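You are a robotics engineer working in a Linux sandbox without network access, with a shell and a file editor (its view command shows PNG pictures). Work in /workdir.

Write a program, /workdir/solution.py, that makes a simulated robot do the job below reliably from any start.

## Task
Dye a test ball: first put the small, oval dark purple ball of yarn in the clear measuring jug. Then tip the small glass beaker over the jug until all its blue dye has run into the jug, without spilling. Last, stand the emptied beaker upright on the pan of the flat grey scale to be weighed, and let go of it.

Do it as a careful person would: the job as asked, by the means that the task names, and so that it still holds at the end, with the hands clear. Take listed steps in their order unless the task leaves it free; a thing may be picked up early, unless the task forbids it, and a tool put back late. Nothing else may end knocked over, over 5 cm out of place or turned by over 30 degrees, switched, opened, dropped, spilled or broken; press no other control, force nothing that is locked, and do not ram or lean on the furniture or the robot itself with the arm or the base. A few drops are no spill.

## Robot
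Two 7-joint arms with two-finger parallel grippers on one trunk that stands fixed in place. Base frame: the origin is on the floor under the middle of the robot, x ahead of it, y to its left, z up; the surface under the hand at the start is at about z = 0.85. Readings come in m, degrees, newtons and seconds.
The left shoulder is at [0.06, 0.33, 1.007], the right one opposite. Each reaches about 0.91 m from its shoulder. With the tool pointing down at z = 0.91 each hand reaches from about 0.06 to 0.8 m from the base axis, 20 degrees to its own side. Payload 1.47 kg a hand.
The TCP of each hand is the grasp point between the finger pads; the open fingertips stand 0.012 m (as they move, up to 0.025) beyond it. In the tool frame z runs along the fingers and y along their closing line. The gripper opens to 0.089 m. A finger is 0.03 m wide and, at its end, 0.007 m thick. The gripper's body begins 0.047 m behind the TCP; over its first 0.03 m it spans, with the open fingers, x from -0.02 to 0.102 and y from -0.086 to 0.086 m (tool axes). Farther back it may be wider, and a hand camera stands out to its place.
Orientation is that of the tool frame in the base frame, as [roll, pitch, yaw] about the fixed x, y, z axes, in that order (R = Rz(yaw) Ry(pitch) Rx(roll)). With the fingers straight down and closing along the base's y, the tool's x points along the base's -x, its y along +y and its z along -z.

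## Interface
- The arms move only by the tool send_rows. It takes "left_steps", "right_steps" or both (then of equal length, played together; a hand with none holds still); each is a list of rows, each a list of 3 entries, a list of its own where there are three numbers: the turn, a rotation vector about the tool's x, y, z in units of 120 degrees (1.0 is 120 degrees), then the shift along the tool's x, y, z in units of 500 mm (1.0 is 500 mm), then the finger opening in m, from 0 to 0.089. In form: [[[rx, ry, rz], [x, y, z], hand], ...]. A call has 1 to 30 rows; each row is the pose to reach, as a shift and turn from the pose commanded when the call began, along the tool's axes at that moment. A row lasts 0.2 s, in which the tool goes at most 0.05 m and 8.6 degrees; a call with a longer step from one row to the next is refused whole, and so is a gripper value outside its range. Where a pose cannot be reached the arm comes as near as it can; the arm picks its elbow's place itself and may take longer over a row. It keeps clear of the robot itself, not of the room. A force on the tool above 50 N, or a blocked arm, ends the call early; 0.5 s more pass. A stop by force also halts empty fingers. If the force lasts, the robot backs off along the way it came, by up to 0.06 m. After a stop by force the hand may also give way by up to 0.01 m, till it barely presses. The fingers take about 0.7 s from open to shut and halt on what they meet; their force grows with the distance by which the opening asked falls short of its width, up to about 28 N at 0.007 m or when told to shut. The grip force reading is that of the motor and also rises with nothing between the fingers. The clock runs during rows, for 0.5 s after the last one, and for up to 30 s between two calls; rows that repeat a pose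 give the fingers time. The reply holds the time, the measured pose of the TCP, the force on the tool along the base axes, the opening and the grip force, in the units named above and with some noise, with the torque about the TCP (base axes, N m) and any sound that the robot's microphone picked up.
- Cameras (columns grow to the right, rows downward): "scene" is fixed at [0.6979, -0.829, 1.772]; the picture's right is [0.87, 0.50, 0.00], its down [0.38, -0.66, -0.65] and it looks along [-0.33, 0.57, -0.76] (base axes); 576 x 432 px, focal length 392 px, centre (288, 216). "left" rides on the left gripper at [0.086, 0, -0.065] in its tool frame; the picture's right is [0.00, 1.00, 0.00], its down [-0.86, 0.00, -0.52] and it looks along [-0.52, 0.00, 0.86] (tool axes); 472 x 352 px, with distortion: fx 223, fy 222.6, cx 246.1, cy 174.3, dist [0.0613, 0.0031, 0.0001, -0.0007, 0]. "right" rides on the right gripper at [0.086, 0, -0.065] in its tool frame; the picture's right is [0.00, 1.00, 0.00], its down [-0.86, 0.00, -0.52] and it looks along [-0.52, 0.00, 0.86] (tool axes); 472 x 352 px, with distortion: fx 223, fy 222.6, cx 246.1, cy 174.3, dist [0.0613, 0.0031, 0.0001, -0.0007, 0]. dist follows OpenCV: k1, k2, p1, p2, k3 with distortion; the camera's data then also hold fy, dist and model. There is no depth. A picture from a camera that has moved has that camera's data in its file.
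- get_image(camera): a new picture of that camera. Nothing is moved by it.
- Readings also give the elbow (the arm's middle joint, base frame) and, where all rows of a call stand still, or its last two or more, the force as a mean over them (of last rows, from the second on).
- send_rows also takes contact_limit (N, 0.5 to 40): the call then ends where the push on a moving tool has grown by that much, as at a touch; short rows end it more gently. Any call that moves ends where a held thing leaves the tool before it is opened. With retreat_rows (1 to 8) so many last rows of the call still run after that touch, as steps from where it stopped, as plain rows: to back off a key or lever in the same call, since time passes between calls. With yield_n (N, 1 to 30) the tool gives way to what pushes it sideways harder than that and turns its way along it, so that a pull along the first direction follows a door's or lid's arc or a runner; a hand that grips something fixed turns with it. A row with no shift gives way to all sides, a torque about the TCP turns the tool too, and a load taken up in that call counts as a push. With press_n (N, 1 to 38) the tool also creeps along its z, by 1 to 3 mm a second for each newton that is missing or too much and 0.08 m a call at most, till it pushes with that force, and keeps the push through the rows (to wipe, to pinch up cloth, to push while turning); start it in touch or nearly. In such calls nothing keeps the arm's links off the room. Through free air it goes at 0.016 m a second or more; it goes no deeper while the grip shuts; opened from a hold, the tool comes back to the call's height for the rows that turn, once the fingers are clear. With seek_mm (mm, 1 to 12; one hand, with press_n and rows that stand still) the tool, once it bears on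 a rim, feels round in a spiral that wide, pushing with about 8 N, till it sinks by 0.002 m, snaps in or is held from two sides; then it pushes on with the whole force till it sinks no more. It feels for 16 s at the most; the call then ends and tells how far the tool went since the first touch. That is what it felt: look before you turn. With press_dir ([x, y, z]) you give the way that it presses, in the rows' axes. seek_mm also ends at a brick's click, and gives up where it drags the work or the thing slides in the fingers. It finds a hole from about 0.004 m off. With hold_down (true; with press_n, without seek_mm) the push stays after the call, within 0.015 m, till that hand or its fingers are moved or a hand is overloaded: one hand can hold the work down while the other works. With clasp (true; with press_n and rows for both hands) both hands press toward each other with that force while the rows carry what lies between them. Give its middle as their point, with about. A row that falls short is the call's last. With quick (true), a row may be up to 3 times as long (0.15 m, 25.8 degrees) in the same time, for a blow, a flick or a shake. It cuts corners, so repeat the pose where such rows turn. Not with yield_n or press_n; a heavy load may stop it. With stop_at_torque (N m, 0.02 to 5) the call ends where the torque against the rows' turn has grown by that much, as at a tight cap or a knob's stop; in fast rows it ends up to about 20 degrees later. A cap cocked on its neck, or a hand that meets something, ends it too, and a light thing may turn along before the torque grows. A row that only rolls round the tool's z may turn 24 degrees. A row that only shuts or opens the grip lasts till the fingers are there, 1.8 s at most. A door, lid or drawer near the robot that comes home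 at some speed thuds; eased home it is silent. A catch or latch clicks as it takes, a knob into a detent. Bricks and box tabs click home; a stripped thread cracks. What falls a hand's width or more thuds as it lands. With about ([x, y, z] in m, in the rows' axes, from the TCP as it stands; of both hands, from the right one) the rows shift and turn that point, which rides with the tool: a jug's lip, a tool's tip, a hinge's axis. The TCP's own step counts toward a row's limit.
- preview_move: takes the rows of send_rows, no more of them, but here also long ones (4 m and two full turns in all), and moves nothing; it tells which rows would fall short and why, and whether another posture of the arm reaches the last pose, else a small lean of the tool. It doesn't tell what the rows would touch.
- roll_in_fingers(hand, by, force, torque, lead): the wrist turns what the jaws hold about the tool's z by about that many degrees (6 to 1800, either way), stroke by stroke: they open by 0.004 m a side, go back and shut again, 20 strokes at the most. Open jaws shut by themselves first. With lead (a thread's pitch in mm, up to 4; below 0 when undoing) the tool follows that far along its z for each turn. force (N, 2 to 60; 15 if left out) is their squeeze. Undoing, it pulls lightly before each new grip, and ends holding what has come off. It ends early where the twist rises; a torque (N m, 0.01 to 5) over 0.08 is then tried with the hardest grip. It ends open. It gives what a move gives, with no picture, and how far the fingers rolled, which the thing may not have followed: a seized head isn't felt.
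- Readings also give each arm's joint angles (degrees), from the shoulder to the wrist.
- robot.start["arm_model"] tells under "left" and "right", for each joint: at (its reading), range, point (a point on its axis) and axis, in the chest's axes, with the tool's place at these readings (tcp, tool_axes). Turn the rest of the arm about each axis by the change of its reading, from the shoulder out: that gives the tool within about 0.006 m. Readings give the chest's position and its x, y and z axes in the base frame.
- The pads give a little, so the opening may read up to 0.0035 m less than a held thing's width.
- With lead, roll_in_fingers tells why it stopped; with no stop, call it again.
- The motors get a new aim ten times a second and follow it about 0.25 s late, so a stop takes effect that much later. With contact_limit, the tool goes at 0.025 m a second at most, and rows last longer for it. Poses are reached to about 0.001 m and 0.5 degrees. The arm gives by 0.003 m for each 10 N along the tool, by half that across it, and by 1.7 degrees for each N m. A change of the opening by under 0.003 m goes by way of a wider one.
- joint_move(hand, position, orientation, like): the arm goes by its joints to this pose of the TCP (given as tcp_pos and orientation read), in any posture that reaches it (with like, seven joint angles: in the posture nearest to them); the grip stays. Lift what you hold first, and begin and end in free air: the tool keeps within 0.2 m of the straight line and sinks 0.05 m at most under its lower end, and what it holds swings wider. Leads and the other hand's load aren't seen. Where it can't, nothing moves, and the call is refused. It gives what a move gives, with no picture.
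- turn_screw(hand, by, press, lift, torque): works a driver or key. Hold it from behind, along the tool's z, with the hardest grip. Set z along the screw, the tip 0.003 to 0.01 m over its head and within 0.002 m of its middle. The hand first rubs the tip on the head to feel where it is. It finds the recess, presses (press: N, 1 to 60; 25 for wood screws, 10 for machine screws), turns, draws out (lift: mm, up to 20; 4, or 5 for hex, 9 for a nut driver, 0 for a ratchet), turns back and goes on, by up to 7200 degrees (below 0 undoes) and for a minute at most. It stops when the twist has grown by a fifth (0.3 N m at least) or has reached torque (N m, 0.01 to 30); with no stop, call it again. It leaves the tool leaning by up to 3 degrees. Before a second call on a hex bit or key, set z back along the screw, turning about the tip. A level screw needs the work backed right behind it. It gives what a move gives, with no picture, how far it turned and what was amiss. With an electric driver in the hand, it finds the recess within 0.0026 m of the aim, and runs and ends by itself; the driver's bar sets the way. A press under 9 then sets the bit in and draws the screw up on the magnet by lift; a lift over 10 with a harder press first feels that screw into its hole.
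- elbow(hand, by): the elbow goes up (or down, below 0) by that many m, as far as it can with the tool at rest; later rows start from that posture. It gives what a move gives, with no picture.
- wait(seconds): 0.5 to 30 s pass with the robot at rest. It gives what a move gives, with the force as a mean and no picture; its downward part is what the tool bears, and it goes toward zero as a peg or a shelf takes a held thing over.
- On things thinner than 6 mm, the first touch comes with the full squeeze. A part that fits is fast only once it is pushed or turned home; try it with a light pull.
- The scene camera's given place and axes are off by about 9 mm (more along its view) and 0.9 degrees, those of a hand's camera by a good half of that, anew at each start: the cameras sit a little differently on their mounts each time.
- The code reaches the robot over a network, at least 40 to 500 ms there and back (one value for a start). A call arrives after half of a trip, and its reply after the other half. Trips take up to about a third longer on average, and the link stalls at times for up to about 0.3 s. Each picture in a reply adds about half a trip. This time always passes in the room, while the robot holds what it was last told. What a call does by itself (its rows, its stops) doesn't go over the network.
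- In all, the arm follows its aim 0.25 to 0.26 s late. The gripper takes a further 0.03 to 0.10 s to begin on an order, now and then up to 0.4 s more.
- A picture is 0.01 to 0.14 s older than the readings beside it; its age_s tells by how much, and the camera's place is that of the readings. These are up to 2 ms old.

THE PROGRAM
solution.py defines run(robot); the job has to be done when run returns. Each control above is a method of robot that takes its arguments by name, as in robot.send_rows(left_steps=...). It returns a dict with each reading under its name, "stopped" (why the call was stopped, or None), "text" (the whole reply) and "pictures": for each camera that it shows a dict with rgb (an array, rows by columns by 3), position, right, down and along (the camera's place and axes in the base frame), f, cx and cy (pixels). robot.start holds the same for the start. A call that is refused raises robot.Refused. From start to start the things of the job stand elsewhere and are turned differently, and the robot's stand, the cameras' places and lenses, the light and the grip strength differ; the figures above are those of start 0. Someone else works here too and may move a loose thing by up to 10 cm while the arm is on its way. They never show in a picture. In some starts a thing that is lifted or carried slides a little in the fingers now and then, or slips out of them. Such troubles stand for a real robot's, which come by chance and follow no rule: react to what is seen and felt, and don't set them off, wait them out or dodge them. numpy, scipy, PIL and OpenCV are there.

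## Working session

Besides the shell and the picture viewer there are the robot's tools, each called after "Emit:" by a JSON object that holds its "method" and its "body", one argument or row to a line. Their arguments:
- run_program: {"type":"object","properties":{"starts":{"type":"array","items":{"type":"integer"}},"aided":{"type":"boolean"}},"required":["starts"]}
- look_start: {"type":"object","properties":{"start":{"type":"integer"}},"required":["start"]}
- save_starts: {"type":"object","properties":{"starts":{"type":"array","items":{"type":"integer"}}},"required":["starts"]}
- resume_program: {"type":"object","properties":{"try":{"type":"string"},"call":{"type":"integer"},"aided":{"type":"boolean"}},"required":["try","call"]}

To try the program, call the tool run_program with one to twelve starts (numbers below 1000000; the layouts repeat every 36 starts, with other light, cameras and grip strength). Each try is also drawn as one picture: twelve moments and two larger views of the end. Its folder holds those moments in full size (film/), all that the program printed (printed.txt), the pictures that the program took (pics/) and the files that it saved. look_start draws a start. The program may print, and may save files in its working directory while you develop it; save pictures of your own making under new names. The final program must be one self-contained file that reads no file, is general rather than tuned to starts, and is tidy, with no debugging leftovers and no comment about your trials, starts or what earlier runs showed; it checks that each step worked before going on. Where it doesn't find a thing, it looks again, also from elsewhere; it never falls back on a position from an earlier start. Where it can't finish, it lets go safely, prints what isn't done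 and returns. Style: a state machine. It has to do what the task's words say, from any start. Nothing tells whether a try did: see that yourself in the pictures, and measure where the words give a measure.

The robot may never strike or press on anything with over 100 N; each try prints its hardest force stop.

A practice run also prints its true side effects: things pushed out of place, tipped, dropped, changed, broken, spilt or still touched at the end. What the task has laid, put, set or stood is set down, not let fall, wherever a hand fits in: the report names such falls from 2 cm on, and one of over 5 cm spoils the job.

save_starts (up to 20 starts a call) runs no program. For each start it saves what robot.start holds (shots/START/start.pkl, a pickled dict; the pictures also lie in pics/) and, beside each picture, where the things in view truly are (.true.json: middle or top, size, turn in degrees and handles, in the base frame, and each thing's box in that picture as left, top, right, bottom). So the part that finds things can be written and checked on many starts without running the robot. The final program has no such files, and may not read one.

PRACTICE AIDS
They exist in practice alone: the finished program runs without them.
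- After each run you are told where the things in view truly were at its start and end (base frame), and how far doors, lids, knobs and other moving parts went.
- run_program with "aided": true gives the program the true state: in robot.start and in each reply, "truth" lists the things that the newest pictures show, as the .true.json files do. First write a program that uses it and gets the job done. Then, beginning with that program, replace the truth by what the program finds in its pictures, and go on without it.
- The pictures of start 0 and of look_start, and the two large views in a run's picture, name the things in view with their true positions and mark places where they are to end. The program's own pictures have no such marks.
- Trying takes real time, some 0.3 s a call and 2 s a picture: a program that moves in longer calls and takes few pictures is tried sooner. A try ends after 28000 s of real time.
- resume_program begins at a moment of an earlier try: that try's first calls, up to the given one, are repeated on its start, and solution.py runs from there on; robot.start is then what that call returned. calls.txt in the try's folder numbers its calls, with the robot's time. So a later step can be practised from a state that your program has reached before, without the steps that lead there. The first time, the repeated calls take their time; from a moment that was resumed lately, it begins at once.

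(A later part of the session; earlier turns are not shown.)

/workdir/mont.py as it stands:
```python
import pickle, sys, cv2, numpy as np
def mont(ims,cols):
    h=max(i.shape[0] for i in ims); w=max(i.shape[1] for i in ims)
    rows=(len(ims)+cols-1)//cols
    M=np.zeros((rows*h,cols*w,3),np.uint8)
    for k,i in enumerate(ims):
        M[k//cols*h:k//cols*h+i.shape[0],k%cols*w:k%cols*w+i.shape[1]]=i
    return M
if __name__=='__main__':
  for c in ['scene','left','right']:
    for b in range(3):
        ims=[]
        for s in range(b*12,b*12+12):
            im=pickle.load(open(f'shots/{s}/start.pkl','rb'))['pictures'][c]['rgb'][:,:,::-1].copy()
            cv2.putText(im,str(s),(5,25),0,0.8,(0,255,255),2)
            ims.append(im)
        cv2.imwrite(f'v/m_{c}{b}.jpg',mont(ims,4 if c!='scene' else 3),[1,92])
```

Emit:
{"method": "run_program", "body": {
  "starts": [1024,1025,1026,1027,1028,1029,1030,1031,1032,1033,1034,1035]
}}

```text
start 1024: the program ran to its end; ended at 182 s after 114 calls; force stops 0; side effects: none; picture: runs/021_start1024/film.png
truly, at the start (base frame, m): damson yarn ball middle [0.483, 0.33, 0.869], turned -90.0 degrees; measuring jug middle [0.38, 0.064, 0.922], turned -152.0 degrees; dye beaker middle [0.499, -0.163, 0.897], turned -177.0 degrees; yarn scale pan top [0.708, -0.349, 0.868], turned -86.0 degrees
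truly, at the end (base frame, m): damson yarn ball middle [0.381, 0.072, 0.882], turned 29.0 degrees; measuring jug middle [0.38, 0.064, 0.922], turned -152.0 degrees; dye beaker middle [0.714, -0.349, 0.915], turned 138.0 degrees; yarn scale pan top [0.708, -0.349, 0.868], turned -86.0 degrees; yarn scale tare button middle [0.608, -0.411, 0.869], slid to -0.0 (shut 0.0, open 0.002); yarn scale middle [0.69, -0.35, 0.859], turned -86.0 degrees; lint roller middle [0.652, -0.499, 0.876], turned 0.0 degrees; lint roller drum middle [0.708, -0.499, 0.876], turned to -0.0 degrees (shut 0.0, open 360.0); stapler arm middle [0.811, -0.55, 0.891], turned to -0.0 degrees (shut 0.0, open 9.0); stapler middle [0.81, -0.55, 0.866], turned 10.0 degrees; bottle yarn ball middle [0.987, -0.363, 0.895], turned 30.0 degrees; heather yarn ball middle [0.987, -0.457, 0.895], turned 70.0 degrees; rust yarn cop middle [0.585, 0.575, 0.876], turned 83.0 degrees; ball basket middle [1.03, -0.41, 0.915], turned -90.0 degrees; wad of wool waste middle [0.46, -0.665, 0.857], turned -90.0 degrees
truly, parts that move: yarn scale tare button slides from 0 (shut) to 2 (open) mm: -0 at the start, -0 to -0 on the way, -0 at the end; lint roller drum turns from 0 (shut) to 360 (open) degrees: -0 at the start, -0 to -0 on the way, -0 at the end; stapler arm turns from 0 (shut) to 9 (open) degrees: -0 at the start, -0 to -0 on the way, -0 at the end
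Done: the ball in the jug, the dye poured into the jug, the beaker standing on the scale

start 1025: the program ran to its end; ended at 186 s after 114 calls; force stops 0; side effects: none; picture: runs/021_start1025/film.png
truly, at the start (base frame, m): damson yarn ball middle [0.384, 0.28, 0.869], turned -90.0 degrees; measuring jug middle [0.26, -0.007, 0.922], turned 90.0 degrees; dye beaker middle [0.505, -0.184, 0.897], turned -160.0 degrees; yarn scale pan top [0.608, -0.399, 0.868], turned -86.0 degrees; navy yarn ball middle [0.556, 0.026, 0.873], turned -173.0 degrees
truly, at the end (base frame, m): damson yarn ball middle [0.245, -0.017, 0.882], turned -2.0 degrees; measuring jug middle [0.26, -0.007, 0.922], turned 90.0 degrees; dye beaker middle [0.608, -0.399, 0.915], turned 78.0 degrees; yarn scale pan top [0.608, -0.399, 0.868], turned -86.0 degrees; yarn scale middle [0.59, -0.4, 0.859], turned -86.0 degrees; yarn scale tare button middle [0.508, -0.461, 0.869], slid to -0.0 (shut 0.0, open 0.002); lint roller drum middle [0.608, -0.549, 0.876], turned to -0.0 degrees (shut 0.0, open 360.0); lint roller middle [0.552, -0.549, 0.876], turned 0.0 degrees; stapler arm middle [0.711, -0.6, 0.891], turned to -0.0 degrees (shut 0.0, open 9.0); stapler middle [0.71, -0.6, 0.866], turned 10.0 degrees; bottle yarn ball middle [0.887, -0.413, 0.895], turned 30.0 degrees; heather yarn ball middle [0.887, -0.507, 0.895], turned 70.0 degrees; ball basket middle [0.93, -0.46, 0.915], turned -90.0 degrees; moss yarn ball middle [0.794, -0.106, 0.879], turned -172.0 degrees; charcoal marl yarn cop middle [0.756, -0.06, 0.925], turned 80.0 degrees; madder yarn ball middle [0.973, -0.366, 0.895], turned -90.0 degrees
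truly, parts that move: yarn scale tare button slides from 0 (shut) to 2 (open) mm: -0 at the start, -0 to -0 on the way, -0 at the end; lint roller drum turns from 0 (shut) to 360 (open) degrees: -0 at the start, -0 to -0 on the way, -0 at the end; stapler arm turns from 0 (shut) to 9 (open) degrees: -0 at the start, -0 to -0 on the way, -0 at the end
Done: the ball in the jug, the dye poured into the jug, the beaker standing on the scale

start 1026: the program ran to its end; ended at 156 s after 115 calls; force stops 0; side effects: none; picture: runs/021_start1026/film.png
truly, at the start (base frame, m): damson yarn ball middle [0.483, 0.28, 0.869], turned -90.0 degrees; measuring jug middle [0.41, 0.111, 0.922], turned 27.0 degrees; dye beaker middle [0.385, -0.055, 0.897], turned 86.0 degrees; yarn scale pan top [0.708, -0.399, 0.868], turned -86.0 degrees
truly, at the end (base frame, m): damson yarn ball middle [0.383, 0.104, 0.882], turned 43.0 degrees; measuring jug middle [0.41, 0.111, 0.922], turned 27.0 degrees; dye beaker middle [0.709, -0.401, 0.915], turned -5.0 degrees; yarn scale pan top [0.708, -0.399, 0.868], turned -86.0 degrees; yarn scale tare button middle [0.608, -0.461, 0.869], slid to -0.0 (shut 0.0, open 0.002); yarn scale middle [0.69, -0.4, 0.859], turned -86.0 degrees; lint roller middle [0.652, -0.549, 0.876], turned 0.0 degrees; lint roller drum middle [0.708, -0.549, 0.876], turned to -0.0 degrees (shut 0.0, open 360.0); stapler arm middle [0.811, -0.6, 0.891], turned to -0.0 degrees (shut 0.0, open 9.0); stapler middle [0.81, -0.6, 0.866], turned 10.0 degrees; bottle yarn ball middle [0.987, -0.413, 0.895], turned 30.0 degrees; rust yarn cop middle [0.585, 0.525, 0.876], turned 83.0 degrees; heather yarn ball middle [0.987, -0.507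, 0.895], turned 70.0 degrees; ball basket middle [1.03, -0.46, 0.915], turned -90.0 degrees; wad of wool waste middle [0.46, -0.715, 0.857], turned -90.0 degrees
truly, parts that move: yarn scale tare button slides from 0 (shut) to 2 (open) mm: -0 at the start, -0 to -0 on the way, -0 at the end; lint roller drum turns from 0 (shut) to 360 (open) degrees: -0 at the start, -0 to -0 on the way, -0 at the end; stapler arm turns from 0 (shut) to 9 (open) degrees: -0 at the start, -0 to -0 on the way, -0 at the end
Done: the ball in the jug, the dye poured into the jug, the beaker standing on the scale

start 1027: the program ran to its end; ended at 195 s after 114 calls; force stops 0; side effects: none; picture: runs/021_start1027/film.png
truly, at the start (base frame, m): damson yarn ball middle [0.433, 0.28, 0.869], turned -90.0 degrees; measuring jug middle [0.414, 0.062, 0.922], turned -9.0 degrees; dye beaker middle [0.561, -0.145, 0.897], turned -26.0 degrees; yarn scale pan top [0.658, -0.399, 0.868], turned -86.0 degrees
truly, at the end (base frame, m): damson yarn ball middle [0.386, 0.066, 0.882], turned 30.0 degrees; measuring jug middle [0.414, 0.062, 0.922], turned -9.0 degrees; dye beaker middle [0.658, -0.397, 0.915], turned -99.0 degrees; yarn scale pan top [0.658, -0.399, 0.868], turned -86.0 degrees; yarn scale middle [0.64, -0.4, 0.859], turned -86.0 degrees; yarn scale tare button middle [0.558, -0.461, 0.869], slid to -0.0 (shut 0.0, open 0.002); lint roller drum middle [0.658, -0.549, 0.876], turned to -0.0 degrees (shut 0.0, open 360.0); lint roller middle [0.602, -0.549, 0.876], turned 0.0 degrees; stapler arm middle [0.761, -0.6, 0.891], turned to -0.0 degrees (shut 0.0, open 9.0); stapler middle [0.76, -0.6, 0.866], turned 10.0 degrees; bottle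 yarn ball middle [0.937, -0.413, 0.895], turned 30.0 degrees; heather yarn ball middle [0.937, -0.507, 0.895], turned 70.0 degrees; threaded madder yarn cop middle [0.7, -0.79, 1.018], turned -90.0 degrees; rust yarn cop middle [0.535, 0.525, 0.876], turned 83.0 degrees; ball basket middle [0.98, -0.46, 0.915], turned -90.0 degrees; moss yarn ball middle [0.844, -0.106, 0.879], turned -172.0 degrees
truly, parts that move: yarn scale tare button slides from 0 (shut) to 2 (open) mm: -0 at the start, -0 to -0 on the way, -0 at the end; lint roller drum turns from 0 (shut) to 360 (open) degrees: -0 at the start, -0 to -0 on the way, -0 at the end; stapler arm turns from 0 (shut) to 9 (open) degrees: -0 at the start, -0 to -0 on the way, -0 at the end
Done: the ball in the jug, the dye poured into the jug, the beaker standing on the scale

start 1028: the program ran to its end; ended at 175 s after 113 calls; force stops 0; side effects: none; picture: runs/021_start1028/film.png
truly, at the start (base frame, m): damson yarn ball middle [0.383, 0.28, 0.869], turned -90.0 degrees; measuring jug middle [0.254, -0.036, 0.922], turned -136.0 degrees; dye beaker middle [0.381, -0.288, 0.897], turned -62.0 degrees; yarn scale pan top [0.608, -0.399, 0.868], turned -86.0 degrees; navy yarn ball middle [0.556, 0.026, 0.873], turned -173.0 degrees
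truly, at the end (base frame, m): damson yarn ball middle [0.259, -0.014, 0.882], turned 36.0 degrees; measuring jug middle [0.254, -0.036, 0.922], turned -136.0 degrees; dye beaker middle [0.611, -0.397, 0.915], turned -121.0 degrees; yarn scale pan top [0.608, -0.399, 0.868], turned -86.0 degrees; yarn scale middle [0.59, -0.4, 0.859], turned -86.0 degrees; yarn scale tare button middle [0.508, -0.461, 0.869], slid to -0.0 (shut 0.0, open 0.002); lint roller drum middle [0.608, -0.549, 0.876], turned to -0.0 degrees (shut 0.0, open 360.0); lint roller middle [0.552, -0.549, 0.876], turned 0.0 degrees; stapler arm middle [0.711, -0.6, 0.891], turned to -0.0 degrees (shut 0.0, open 9.0); stapler middle [0.71, -0.6, 0.866], turned 10.0 degrees; bottle yarn ball middle [0.887, -0.413, 0.895], turned 30.0 degrees; heather yarn ball middle [0.887, -0.507, 0.895], turned 70.0 degrees; threaded madder yarn cop middle [0.65, -0.79, 1.018], turned -90.0 degrees; ball basket middle [0.93, -0.46, 0.915], turned -90.0 degrees; moss yarn ball middle [0.794, -0.106, 0.879], turned -172.0 degrees; charcoal marl yarn cop middle [0.756, -0.06, 0.925], turned 80.0 degrees
truly, parts that move: yarn scale tare button slides from 0 (shut) to 2 (open) mm: -0 at the start, -0 to -0 on the way, -0 at the end; lint roller drum turns from 0 (shut) to 360 (open) degrees: -0 at the start, -0 to -0 on the way, -0 at the end; stapler arm turns from 0 (shut) to 9 (open) degrees: -0 at the start, -0 to -0 on the way, -0 at the end
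Done: the ball in the jug, the dye poured into the jug, the beaker standing on the scale

start 1029: the program ran to its end; ended at 209 s after 114 calls; force stops 0; side effects: none; picture: runs/021_start1029/film.png
truly, at the start (base frame, m): damson yarn ball middle [0.383, 0.28, 0.869], turned -90.0 degrees; measuring jug middle [0.365, 0.061, 0.922], turned 13.0 degrees; dye beaker middle [0.261, -0.232, 0.897], turned 136.0 degrees; yarn scale pan top [0.608, -0.399, 0.868], turned -86.0 degrees; navy yarn ball middle [0.556, 0.026, 0.873], turned -173.0 degrees
truly, at the end (base frame, m): damson yarn ball middle [0.337, 0.061, 0.882], turned 7.0 degrees; measuring jug middle [0.365, 0.061, 0.922], turned 13.0 degrees; dye beaker middle [0.606, -0.399, 0.915], turned 48.0 degrees; yarn scale pan top [0.608, -0.399, 0.868], turned -86.0 degrees; yarn scale middle [0.59, -0.4, 0.859], turned -86.0 degrees; yarn scale tare button middle [0.508, -0.461, 0.869], slid to -0.0 (shut 0.0, open 0.002); lint roller drum middle [0.608, -0.549, 0.876], turned to -0.0 degrees (shut 0.0, open 360.0); lint roller middle [0.552, -0.549, 0.876], turned 0.0 degrees; stapler arm middle [0.711, -0.6, 0.891], turned to -0.0 degrees (shut 0.0, open 9.0); stapler middle [0.71, -0.6, 0.866], turned 10.0 degrees; bottle yarn ball middle [0.887, -0.413, 0.895], turned 30.0 degrees; heather yarn ball middle [0.887, -0.507, 0.895], turned 70.0 degrees; threaded madder yarn cop middle [0.65, -0.79, 1.018], turned -90.0 degrees; ball basket middle [0.93, -0.46, 0.915], turned -90.0 degrees; rust yarn cop middle [0.485, 0.525, 0.876], turned 83.0 degrees; moss yarn ball middle [0.794, -0.106, 0.879], turned -172.0 degrees
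truly, parts that move: yarn scale tare button slides from 0 (shut) to 2 (open) mm: -0 at the start, -0 to -0 on the way, -0 at the end; lint roller drum turns from 0 (shut) to 360 (open) degrees: -0 at the start, -0 to -0 on the way, -0 at the end; stapler arm turns from 0 (shut) to 9 (open) degrees: -0 at the start, -0 to -0 on the way, -0 at the end
Done: the ball in the jug, the dye poured into the jug, the beaker standing on the scale

start 1030: the program ran to its end; ended at 175 s after 114 calls; force stops 0; side effects: none; picture: runs/021_start1030/film.png
truly, at the start (base frame, m): damson yarn ball middle [0.484, 0.28, 0.869], turned -90.0 degrees; measuring jug middle [0.47, 0.021, 0.922], turned -167.0 degrees; dye beaker middle [0.37, -0.314, 0.897], turned -20.0 degrees; yarn scale pan top [0.708, -0.399, 0.868], turned -86.0 degrees
truly, at the end (base frame, m): damson yarn ball middle [0.479, 0.041, 0.882], turned 102.0 degrees; measuring jug middle [0.47, 0.021, 0.922], turned -167.0 degrees; dye beaker middle [0.712, -0.398, 0.915], turned -75.0 degrees; yarn scale pan top [0.708, -0.399, 0.868], turned -86.0 degrees; yarn scale tare button middle [0.608, -0.461, 0.869], slid to -0.0 (shut 0.0, open 0.002); yarn scale middle [0.69, -0.4, 0.859], turned -86.0 degrees; lint roller middle [0.652, -0.549, 0.876], turned 0.0 degrees; lint roller drum middle [0.708, -0.549, 0.876], turned to -0.0 degrees (shut 0.0, open 360.0); stapler arm middle [0.811, -0.6, 0.891], turned to -0.0 degrees (shut 0.0, open 9.0); stapler middle [0.81, -0.6, 0.866], turned 10.0 degrees; bottle yarn ball middle [0.987, -0.413, 0.895], turned 30.0 degrees; threaded madder yarn cop middle [0.75, -0.79, 1.018], turned -90.0 degrees; heather yarn ball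 middle [0.987, -0.507, 0.895], turned 70.0 degrees; ball basket middle [1.03, -0.46, 0.915], turned -90.0 degrees; wad of wool waste middle [0.46, -0.715, 0.857], turned -90.0 degrees
truly, parts that move: yarn scale tare button slides from 0 (shut) to 2 (open) mm: -0 at the start, -0 to -0 on the way, -0 at the end; lint roller drum turns from 0 (shut) to 360 (open) degrees: -0 at the start, -0 to -0 on the way, -0 at the end; stapler arm turns from 0 (shut) to 9 (open) degrees: -0 at the start, -0 to -0 on the way, -0 at the end
Done: the ball in the jug, the dye poured into the jug, the beaker standing on the scale

start 1031: the program ran to its end; ended at 165 s after 116 calls; force stops 0; side effects: none; picture: runs/021_start1031/film.png
truly, at the start (base frame, m): damson yarn ball middle [0.384, 0.33, 0.869], turned -90.0 degrees; measuring jug middle [0.239, 0.062, 0.922], turned 78.0 degrees; dye beaker middle [0.398, -0.225, 0.897], turned -89.0 degrees; yarn scale pan top [0.608, -0.349, 0.868], turned -86.0 degrees; navy yarn ball middle [0.556, 0.076, 0.873], turned -173.0 degrees
truly, at the end (base frame, m): damson yarn ball middle [0.215, 0.036, 0.882], turned -150.0 degrees; measuring jug middle [0.239, 0.062, 0.922], turned 78.0 degrees; dye beaker middle [0.61, -0.349, 0.915], turned 127.0 degrees; yarn scale pan top [0.608, -0.349, 0.868], turned -86.0 degrees; yarn scale middle [0.59, -0.35, 0.859], turned -86.0 degrees; yarn scale tare button middle [0.508, -0.411, 0.869], slid to -0.0 (shut 0.0, open 0.002); lint roller drum middle [0.608, -0.499, 0.876], turned to -0.0 degrees (shut 0.0, open 360.0); lint roller middle [0.552, -0.499, 0.876], turned 0.0 degrees; stapler arm middle [0.711, -0.55, 0.891], turned to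 -0.0 degrees (shut 0.0, open 9.0); stapler middle [0.71, -0.55, 0.866], turned 10.0 degrees; bottle yarn ball middle [0.887, -0.363, 0.895], turned 30.0 degrees; heather yarn ball middle [0.887, -0.457, 0.895], turned 70.0 degrees; ball basket middle [0.93, -0.41, 0.915], turned -90.0 degrees; moss yarn ball middle [0.794, -0.056, 0.879], turned -172.0 degrees; charcoal marl yarn cop middle [0.756, -0.01, 0.925], turned 80.0 degrees; threaded madder yarn cop middle [0.65, -0.74, 1.018], turned -90.0 degrees
truly, parts that move: yarn scale tare button slides from 0 (shut) to 2 (open) mm: -0 at the start, -0 to -0 on the way, -0 at the end; lint roller drum turns from 0 (shut) to 360 (open) degrees: -0 at the start, -0 to -0 on the way, -0 at the end; stapler arm turns from 0 (shut) to 9 (open) degrees: -0 at the start, -0 to -0 on the way, -0 at the end
Done: the ball in the jug, the dye poured into the jug, the beaker standing on the scale

start 1032: the program ran to its end; ended at 156 s after 114 calls; force stops 0; side effects: none; picture: runs/021_start1032/film.png
truly, at the start (base frame, m): damson yarn ball middle [0.483, 0.28, 0.869], turned -90.0 degrees; measuring jug middle [0.382, 0.074, 0.922], turned -164.0 degrees; dye beaker middle [0.575, -0.191, 0.897], turned 6.0 degrees; yarn scale pan top [0.708, -0.399, 0.868], turned -86.0 degrees
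truly, at the end (base frame, m): damson yarn ball middle [0.391, 0.083, 0.882], turned 53.0 degrees; measuring jug middle [0.382, 0.074, 0.922], turned -163.0 degrees; dye beaker middle [0.703, -0.397, 0.915], turned -29.0 degrees; yarn scale pan top [0.708, -0.399, 0.868], turned -86.0 degrees; yarn scale middle [0.69, -0.4, 0.859], turned -86.0 degrees; yarn scale tare button middle [0.608, -0.461, 0.869], slid to -0.0 (shut 0.0, open 0.002); lint roller drum middle [0.708, -0.549, 0.876], turned to -0.0 degrees (shut 0.0, open 360.0); lint roller middle [0.652, -0.549, 0.876], turned 0.0 degrees; stapler arm middle [0.811, -0.6, 0.891], turned to -0.0 degrees (shut 0.0, open 9.0); stapler middle [0.81, -0.6, 0.866], turned 10.0 degrees; bottle yarn ball middle [0.987, -0.413, 0.895], turned 30.0 degrees; heather yarn ball middle [0.987, -0.507, 0.895], turned 70.0 degrees; threaded madder yarn cop middle [0.75, -0.79, 1.018], turned -90.0 degrees; ball basket middle [1.03, -0.46, 0.915], turned -90.0 degrees; rust yarn cop middle [0.585, 0.525, 0.876], turned 83.0 degrees; moss yarn ball middle [0.894, -0.106, 0.879], turned -172.0 degrees
truly, parts that move: yarn scale tare button slides from 0 (shut) to 2 (open) mm: -0 at the start, -0 to -0 on the way, -0 at the end; lint roller drum turns from 0 (shut) to 360 (open) degrees: -0 at the start, -0 to -0 on the way, -0 at the end; stapler arm turns from 0 (shut) to 9 (open) degrees: -0 at the start, -0 to -0 on the way, -0 at the end
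Done: the ball in the jug, the dye poured into the jug, the beaker standing on the scale

start 1033: the program ran to its end; ended at 185 s after 115 calls; force stops 0; side effects: none; picture: runs/021_start1033/film.png
truly, at the start (base frame, m): damson yarn ball middle [0.433, 0.23, 0.869], turned -90.0 degrees; measuring jug middle [0.338, 0.099, 0.922], turned 164.0 degrees; dye beaker middle [0.385, -0.225, 0.897], turned 46.0 degrees; yarn scale pan top [0.658, -0.449, 0.868], turned -86.0 degrees
truly, at the end (base frame, m): damson yarn ball middle [0.335, 0.085, 0.882], turned 17.0 degrees; measuring jug middle [0.338, 0.099, 0.922], turned 164.0 degrees; dye beaker middle [0.657, -0.448, 0.915], turned -17.0 degrees; yarn scale pan top [0.658, -0.449, 0.868], turned -86.0 degrees; yarn scale middle [0.64, -0.45, 0.859], turned -86.0 degrees; yarn scale tare button middle [0.558, -0.511, 0.869], slid to -0.0 (shut 0.0, open 0.002); lint roller drum middle [0.658, -0.599, 0.876], turned to -0.0 degrees (shut 0.0, open 360.0); lint roller middle [0.602, -0.599, 0.876], turned 0.0 degrees; stapler arm middle [0.761, -0.65, 0.891], turned to -0.0 degrees (shut 0.0, open 9.0); stapler middle [0.76, -0.65, 0.866], turned 10.0 degrees; bottle yarn ball middle [0.937, -0.463, 0.895], turned 30.0 degrees; heather yarn ball middle [0.937, -0.557, 0.895], turned 70.0 degrees; rust yarn cop middle [0.535, 0.475, 0.876], turned 83.0 degrees; ball basket middle [0.98, -0.51, 0.915], turned -90.0 degrees; moss yarn ball middle [0.844, -0.156, 0.879], turned -172.0 degrees; charcoal marl yarn cop middle [0.806, -0.11, 0.925], turned 80.0 degrees
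truly, parts that move: yarn scale tare button slides from 0 (shut) to 2 (open) mm: -0 at the start, -0 to -0 on the way, -0 at the end; lint roller drum turns from 0 (shut) to 360 (open) degrees: -0 at the start, -0 to -0 on the way, -0 at the end; stapler arm turns from 0 (shut) to 9 (open) degrees: -0 at the start, -0 to -0 on the way, -0 at the end
Done: the ball in the jug, the dye poured into the jug, the beaker standing on the scale

start 1034: the program ran to its end; ended at 161 s after 114 calls; force stops 0; side effects: none; picture: runs/021_start1034/film.png
truly, at the start (base frame, m): damson yarn ball middle [0.483, 0.33, 0.869], turned -90.0 degrees; measuring jug middle [0.4, 0.052, 0.922], turned -36.0 degrees; dye beaker middle [0.429, -0.322, 0.897], turned 119.0 degrees; yarn scale pan top [0.708, -0.349, 0.868], turned -86.0 degrees
truly, at the end (base frame, m): damson yarn ball middle [0.376, 0.062, 0.882], turned 51.0 degrees; measuring jug middle [0.4, 0.052, 0.922], turned -36.0 degrees; dye beaker middle [0.703, -0.352, 0.915], turned 71.0 degrees; yarn scale pan top [0.708, -0.349, 0.868], turned -86.0 degrees; yarn scale middle [0.69, -0.35, 0.859], turned -86.0 degrees; yarn scale tare button middle [0.608, -0.411, 0.869], slid to -0.0 (shut 0.0, open 0.002); lint roller drum middle [0.708, -0.499, 0.876], turned to -0.0 degrees (shut 0.0, open 360.0); lint roller middle [0.652, -0.499, 0.876], turned 0.0 degrees; stapler arm middle [0.811, -0.55, 0.891], turned to -0.0 degrees (shut 0.0, open 9.0); stapler middle [0.81, -0.55, 0.866], turned 10.0 degrees; bottle yarn ball middle [0.987, -0.363, 0.895], turned 30.0 degrees; heather yarn ball middle [0.987, -0.457, 0.895], turned 70.0 degrees; ball basket middle [1.03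, -0.41, 0.915], turned -90.0 degrees; moss yarn ball middle [0.894, -0.056, 0.879], turned -172.0 degrees; rust yarn cop middle [0.585, 0.575, 0.876], turned 83.0 degrees; charcoal marl yarn cop middle [0.856, -0.01, 0.925], turned 80.0 degrees
truly, parts that move: yarn scale tare button slides from 0 (shut) to 2 (open) mm: -0 at the start, -0 to -0 on the way, -0 at the end; lint roller drum turns from 0 (shut) to 360 (open) degrees: -0 at the start, -0 to -0 on the way, -0 at the end; stapler arm turns from 0 (shut) to 9 (open) degrees: -0 at the start, -0 to -0 on the way, -0 at the end
Done: the ball in the jug, the dye poured into the jug, the beaker standing on the scale

start 1035: the program ran to its end; ended at 211 s after 159 calls; force stops 0; side effects: none; picture: runs/021_start1035/film.png
truly, at the start (base frame, m): damson yarn ball middle [0.434, 0.23, 0.869], turned -90.0 degrees; measuring jug middle [0.477, 0.041, 0.922], turned 95.0 degrees; dye beaker middle [0.441, -0.146, 0.897], turned 69.0 degrees; yarn scale pan top [0.658, -0.449, 0.868], turned -86.0 degrees
truly, at the end (base frame, m): damson yarn ball middle [0.47, 0.035, 0.882], turned 49.0 degrees; measuring jug middle [0.477, 0.041, 0.922], turned 95.0 degrees; dye beaker middle [0.654, -0.447, 0.915], turned -16.0 degrees; yarn scale pan top [0.658, -0.449, 0.868], turned -86.0 degrees; yarn scale middle [0.64, -0.45, 0.859], turned -86.0 degrees; yarn scale tare button middle [0.558, -0.511, 0.869], slid to -0.0 (shut 0.0, open 0.002); lint roller drum middle [0.658, -0.599, 0.876], turned to -0.0 degrees (shut 0.0, open 360.0); lint roller middle [0.602, -0.599, 0.876], turned 0.0 degrees; stapler arm middle [0.761, -0.65, 0.891], turned to -0.0 degrees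 (shut 0.0, open 9.0); stapler middle [0.76, -0.65, 0.866], turned 10.0 degrees; bottle yarn ball middle [0.937, -0.463, 0.895], turned 30.0 degrees; heather yarn ball middle [0.937, -0.557, 0.895], turned 70.0 degrees; rust yarn cop middle [0.535, 0.475, 0.876], turned 83.0 degrees; threaded madder yarn cop middle [0.7, -0.84, 1.018], turned -90.0 degrees; ball basket middle [0.98, -0.51, 0.915], turned -90.0 degrees; moss yarn ball middle [0.844, -0.156, 0.879], turned -172.0 degrees
truly, parts that move: yarn scale tare button slides from 0 (shut) to 2 (open) mm: -0 at the start, -0 to -0 on the way, -0 at the end; lint roller drum turns from 0 (shut) to 360 (open) degrees: -0 at the start, -0 to -0 on the way, -0 at the end; stapler arm turns from 0 (shut) to 9 (open) degrees: -0 at the start, -0 to -0 on the way, -0 at the end
Done: the ball in the jug, the dye poured into the jug, the beaker standing on the scale
```

```bash
cd /workdir; sed -n 72,100p runs/021_start1035/calls.txt | cut -c1-130; ls runs/021_start1035/pics | grep right.png | tr '\n' ' '; python3 - <<'E'
import glob,cv2,numpy as np
from mont import mont
ims=[]
for r in sorted(glob.glob('runs/021*')):
    s=cv2.imread(sorted(glob.glob(r+'/pics/*scene.png'))[-1])[170:432,110:430]; s=cv2.resize(s,(281,230))
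    h=cv2.imread(sorted(glob.glob(r+'/pics/*right.png'))[-1])[0:260,130:380][::-1,::-1]; h=cv2.resize(h,(221,230))
    im=np.hstack([s,h]).copy(); cv2.putText(im,r[-4:],(3,14),0,0.5,(0,255,255)); ims.append(im)
cv2.imwrite('v/o.png',mont(ims,3))
E
```

```text
72 93.5 s get_image
73 93.6 s get_image
74 96.0 s send_rows
75 101.8 s send_rows
76 101.9 s get_image
77 102.0 s get_image
78 102.2 s get_image
79 104.8 s send_rows
80 108.1 s send_rows
81 109.7 s wait
82 110.8 s send_rows
83 112.4 s wait
84 113.5 s send_rows
85 115.1 s wait
86 116.3 s send_rows
87 119.5 s send_rows
88 120.4 s preview_move
89 120.5 s get_image
90 120.6 s get_image
91 120.7 s get_image
92 124.6 s send_rows
93 124.7 s get_image
94 124.8 s get_image
95 125.0 s get_image
96 125.1 s preview_move
97 128.9 s send_rows
98 129.0 s preview_move
99 130.8 s send_rows
100 130.9 s get_image
000_right.png 008_right.png 016_right.png 021_right.png 025_right.png 034_right.png 038_right.png 042_right.png 052_right.png 058_right.png 064_right.png 068_right.png 072_right.png 077_right.png 081_right.png 087_right.png 102_right.png 106_right.png 113_right.png 117_right.png 121_right.png 125_right.png 129_right.png 135_right.png 141_right.png 145_right.png 152_right.png 158_right.png 162_right.png 173_right.png 
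```

View /workdir/v/o.png

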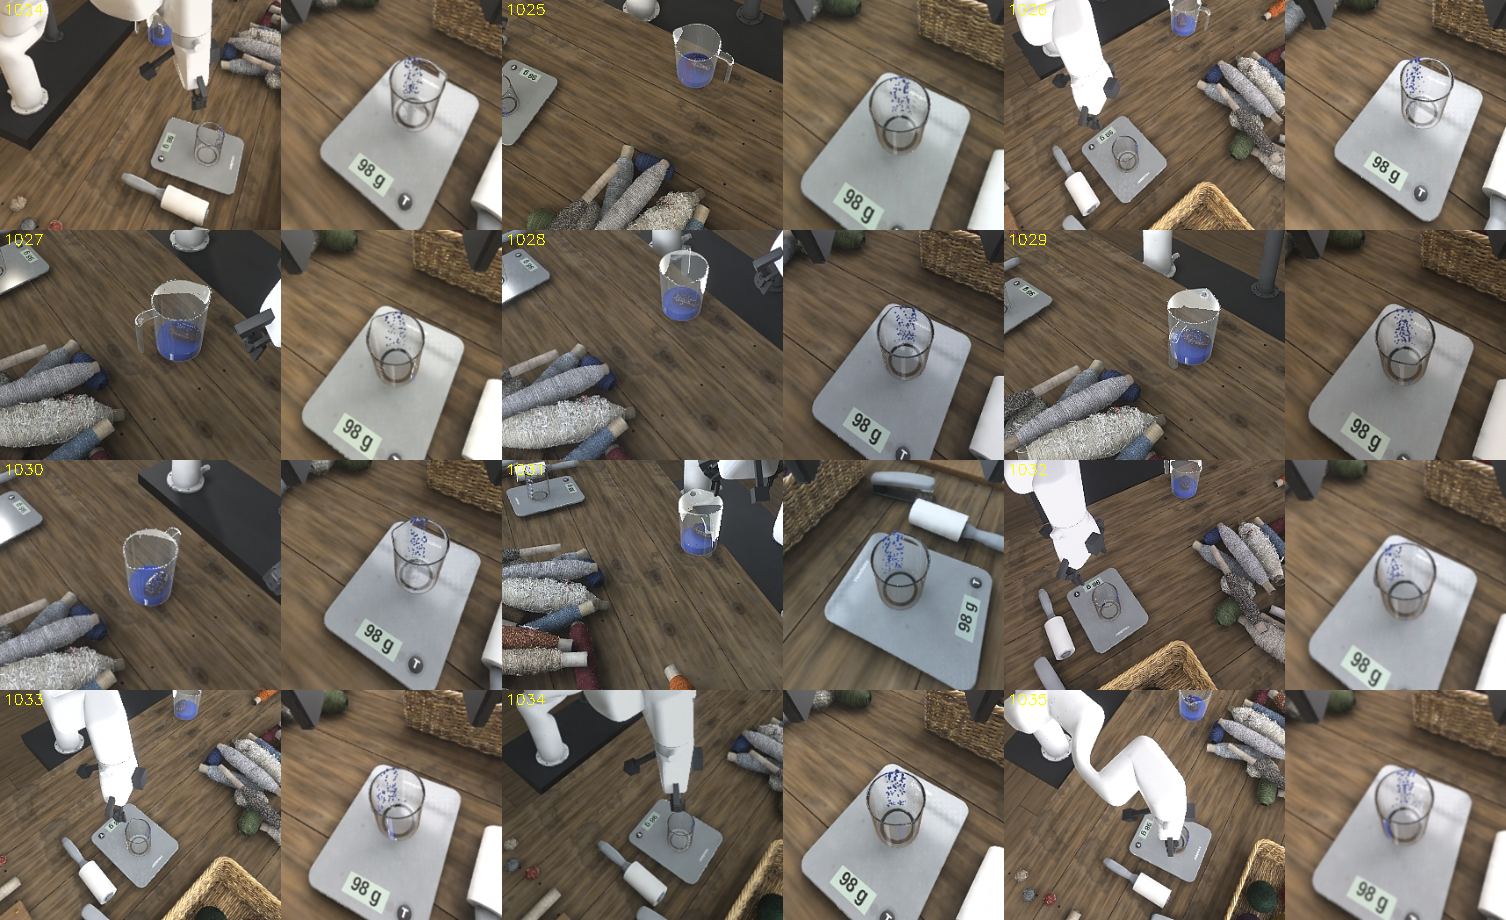

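```bash
cd /workdir; python3 - <<'E'
import cv2,numpy as np
cv2.imwrite('v/o.png',np.hstack([cv2.imread(f'runs/021_start1035/pics/{n}_right.png') for n in('077','135')]))
E
cmp solution.py runs/021_start1035/solution.py && echo same; grep -n "#" solution.py | grep -v -- "-----" | cut -c1-150
```

```text
same
23:# The table, and the part of it that the arms can reach.
26:OWN_STAND = 0.27    # nearer than this, the pictures show the robot's stand beside the table
28:# Sizes of the things.
120:        self.mount = np.zeros(6)    # its shift and turn from the given pose, in its own axes
121:        self.wood = None            # the colour in which it shows the table
470:#
471:# A hand's pose is a "station": x, y, z, azimuth, pitch, lean.  The fingers point
472:# along the azimuth and down by the pitch (90 is straight down), with the camera
473:# trailing.  The azimuth is not wrapped, so it also tells how the wrist is wound.
476:GRIP_PITCH = 40.0                       # the pitch at which a held beaker is upright
477:TRAVEL = JUG_TOP + 0.11                 # hands and loads cross the table at this height
478:BRISK, GENTLE, SLOW, CREEP = (0.04, 7.0), (0.022, 5.0), (0.008, 4.0), (0.003, 1.0)     # metres and degrees a row
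479:MAST = (-0.09, 0.0, 0.03, 2.0)          # the post between the arms: x, y, radius, top
679:GRIP_HEIGHT, GRIP_SETBACK = 0.071, 0.004    # the TCP above the beaker's foot, and short of its axis
680:HANG_DEPTH = 0.118                          # the farthest that its foot can slide below the TCP
681:POUR_TILT, POUR_STEP = 120.0, 4.0           # brisk enough that the dye doesn't creep down the outside
682:DRY_ROWS = 10                               # no dye runs out during so many rows of the pour
684:POUR_GAP, LIP_SETBACK = 0.018, 0.015        # the room left over the jug's rim, and the lip short of its middle
738:    rows = rows[(rows[:, 4] == 0) | (rows[:, 2] > BEAKER_HEIGHT + 0.008)]     # it leans only when held by its rim
770:BALL_WIDTHS, BEAKER_WIDTHS = (0.01, 0.073), (0.06, 0.08)    # what the fingers read on each
772:BALL_RELEASE = JUG_TOP - 0.022                              # as deep as the knuckles let the fingers into the jug
773:STANDOFF = 0.095                                            # the open fingers come onto the beaker from this far
774:ARMS_APART = 0.04                                           # the robot lets its arms come no nearer to each other
775:TOUCH, UNLOADED = 3.0, 0.45                                 # newtons: a touch, and a hand that bears no beaker
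818:    # -- looking
880:    # -- planning
930:    # -- moves that several states share
1018:    # -- states
1124:            if step == 2:    # the table's grain from close by tells the camera's shift from its turn
```

View /workdir/v/o.png

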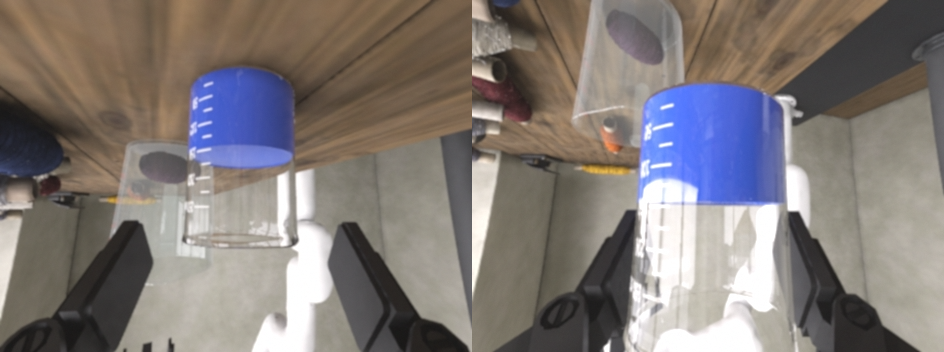

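View /workdir/runs/021_start1035/pics/087_right.png

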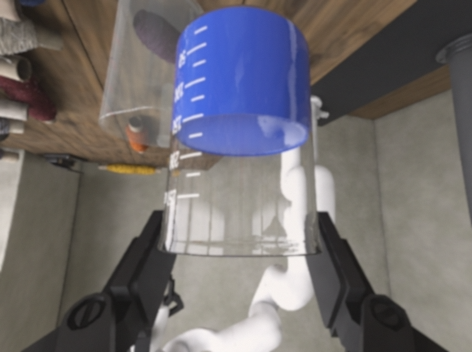

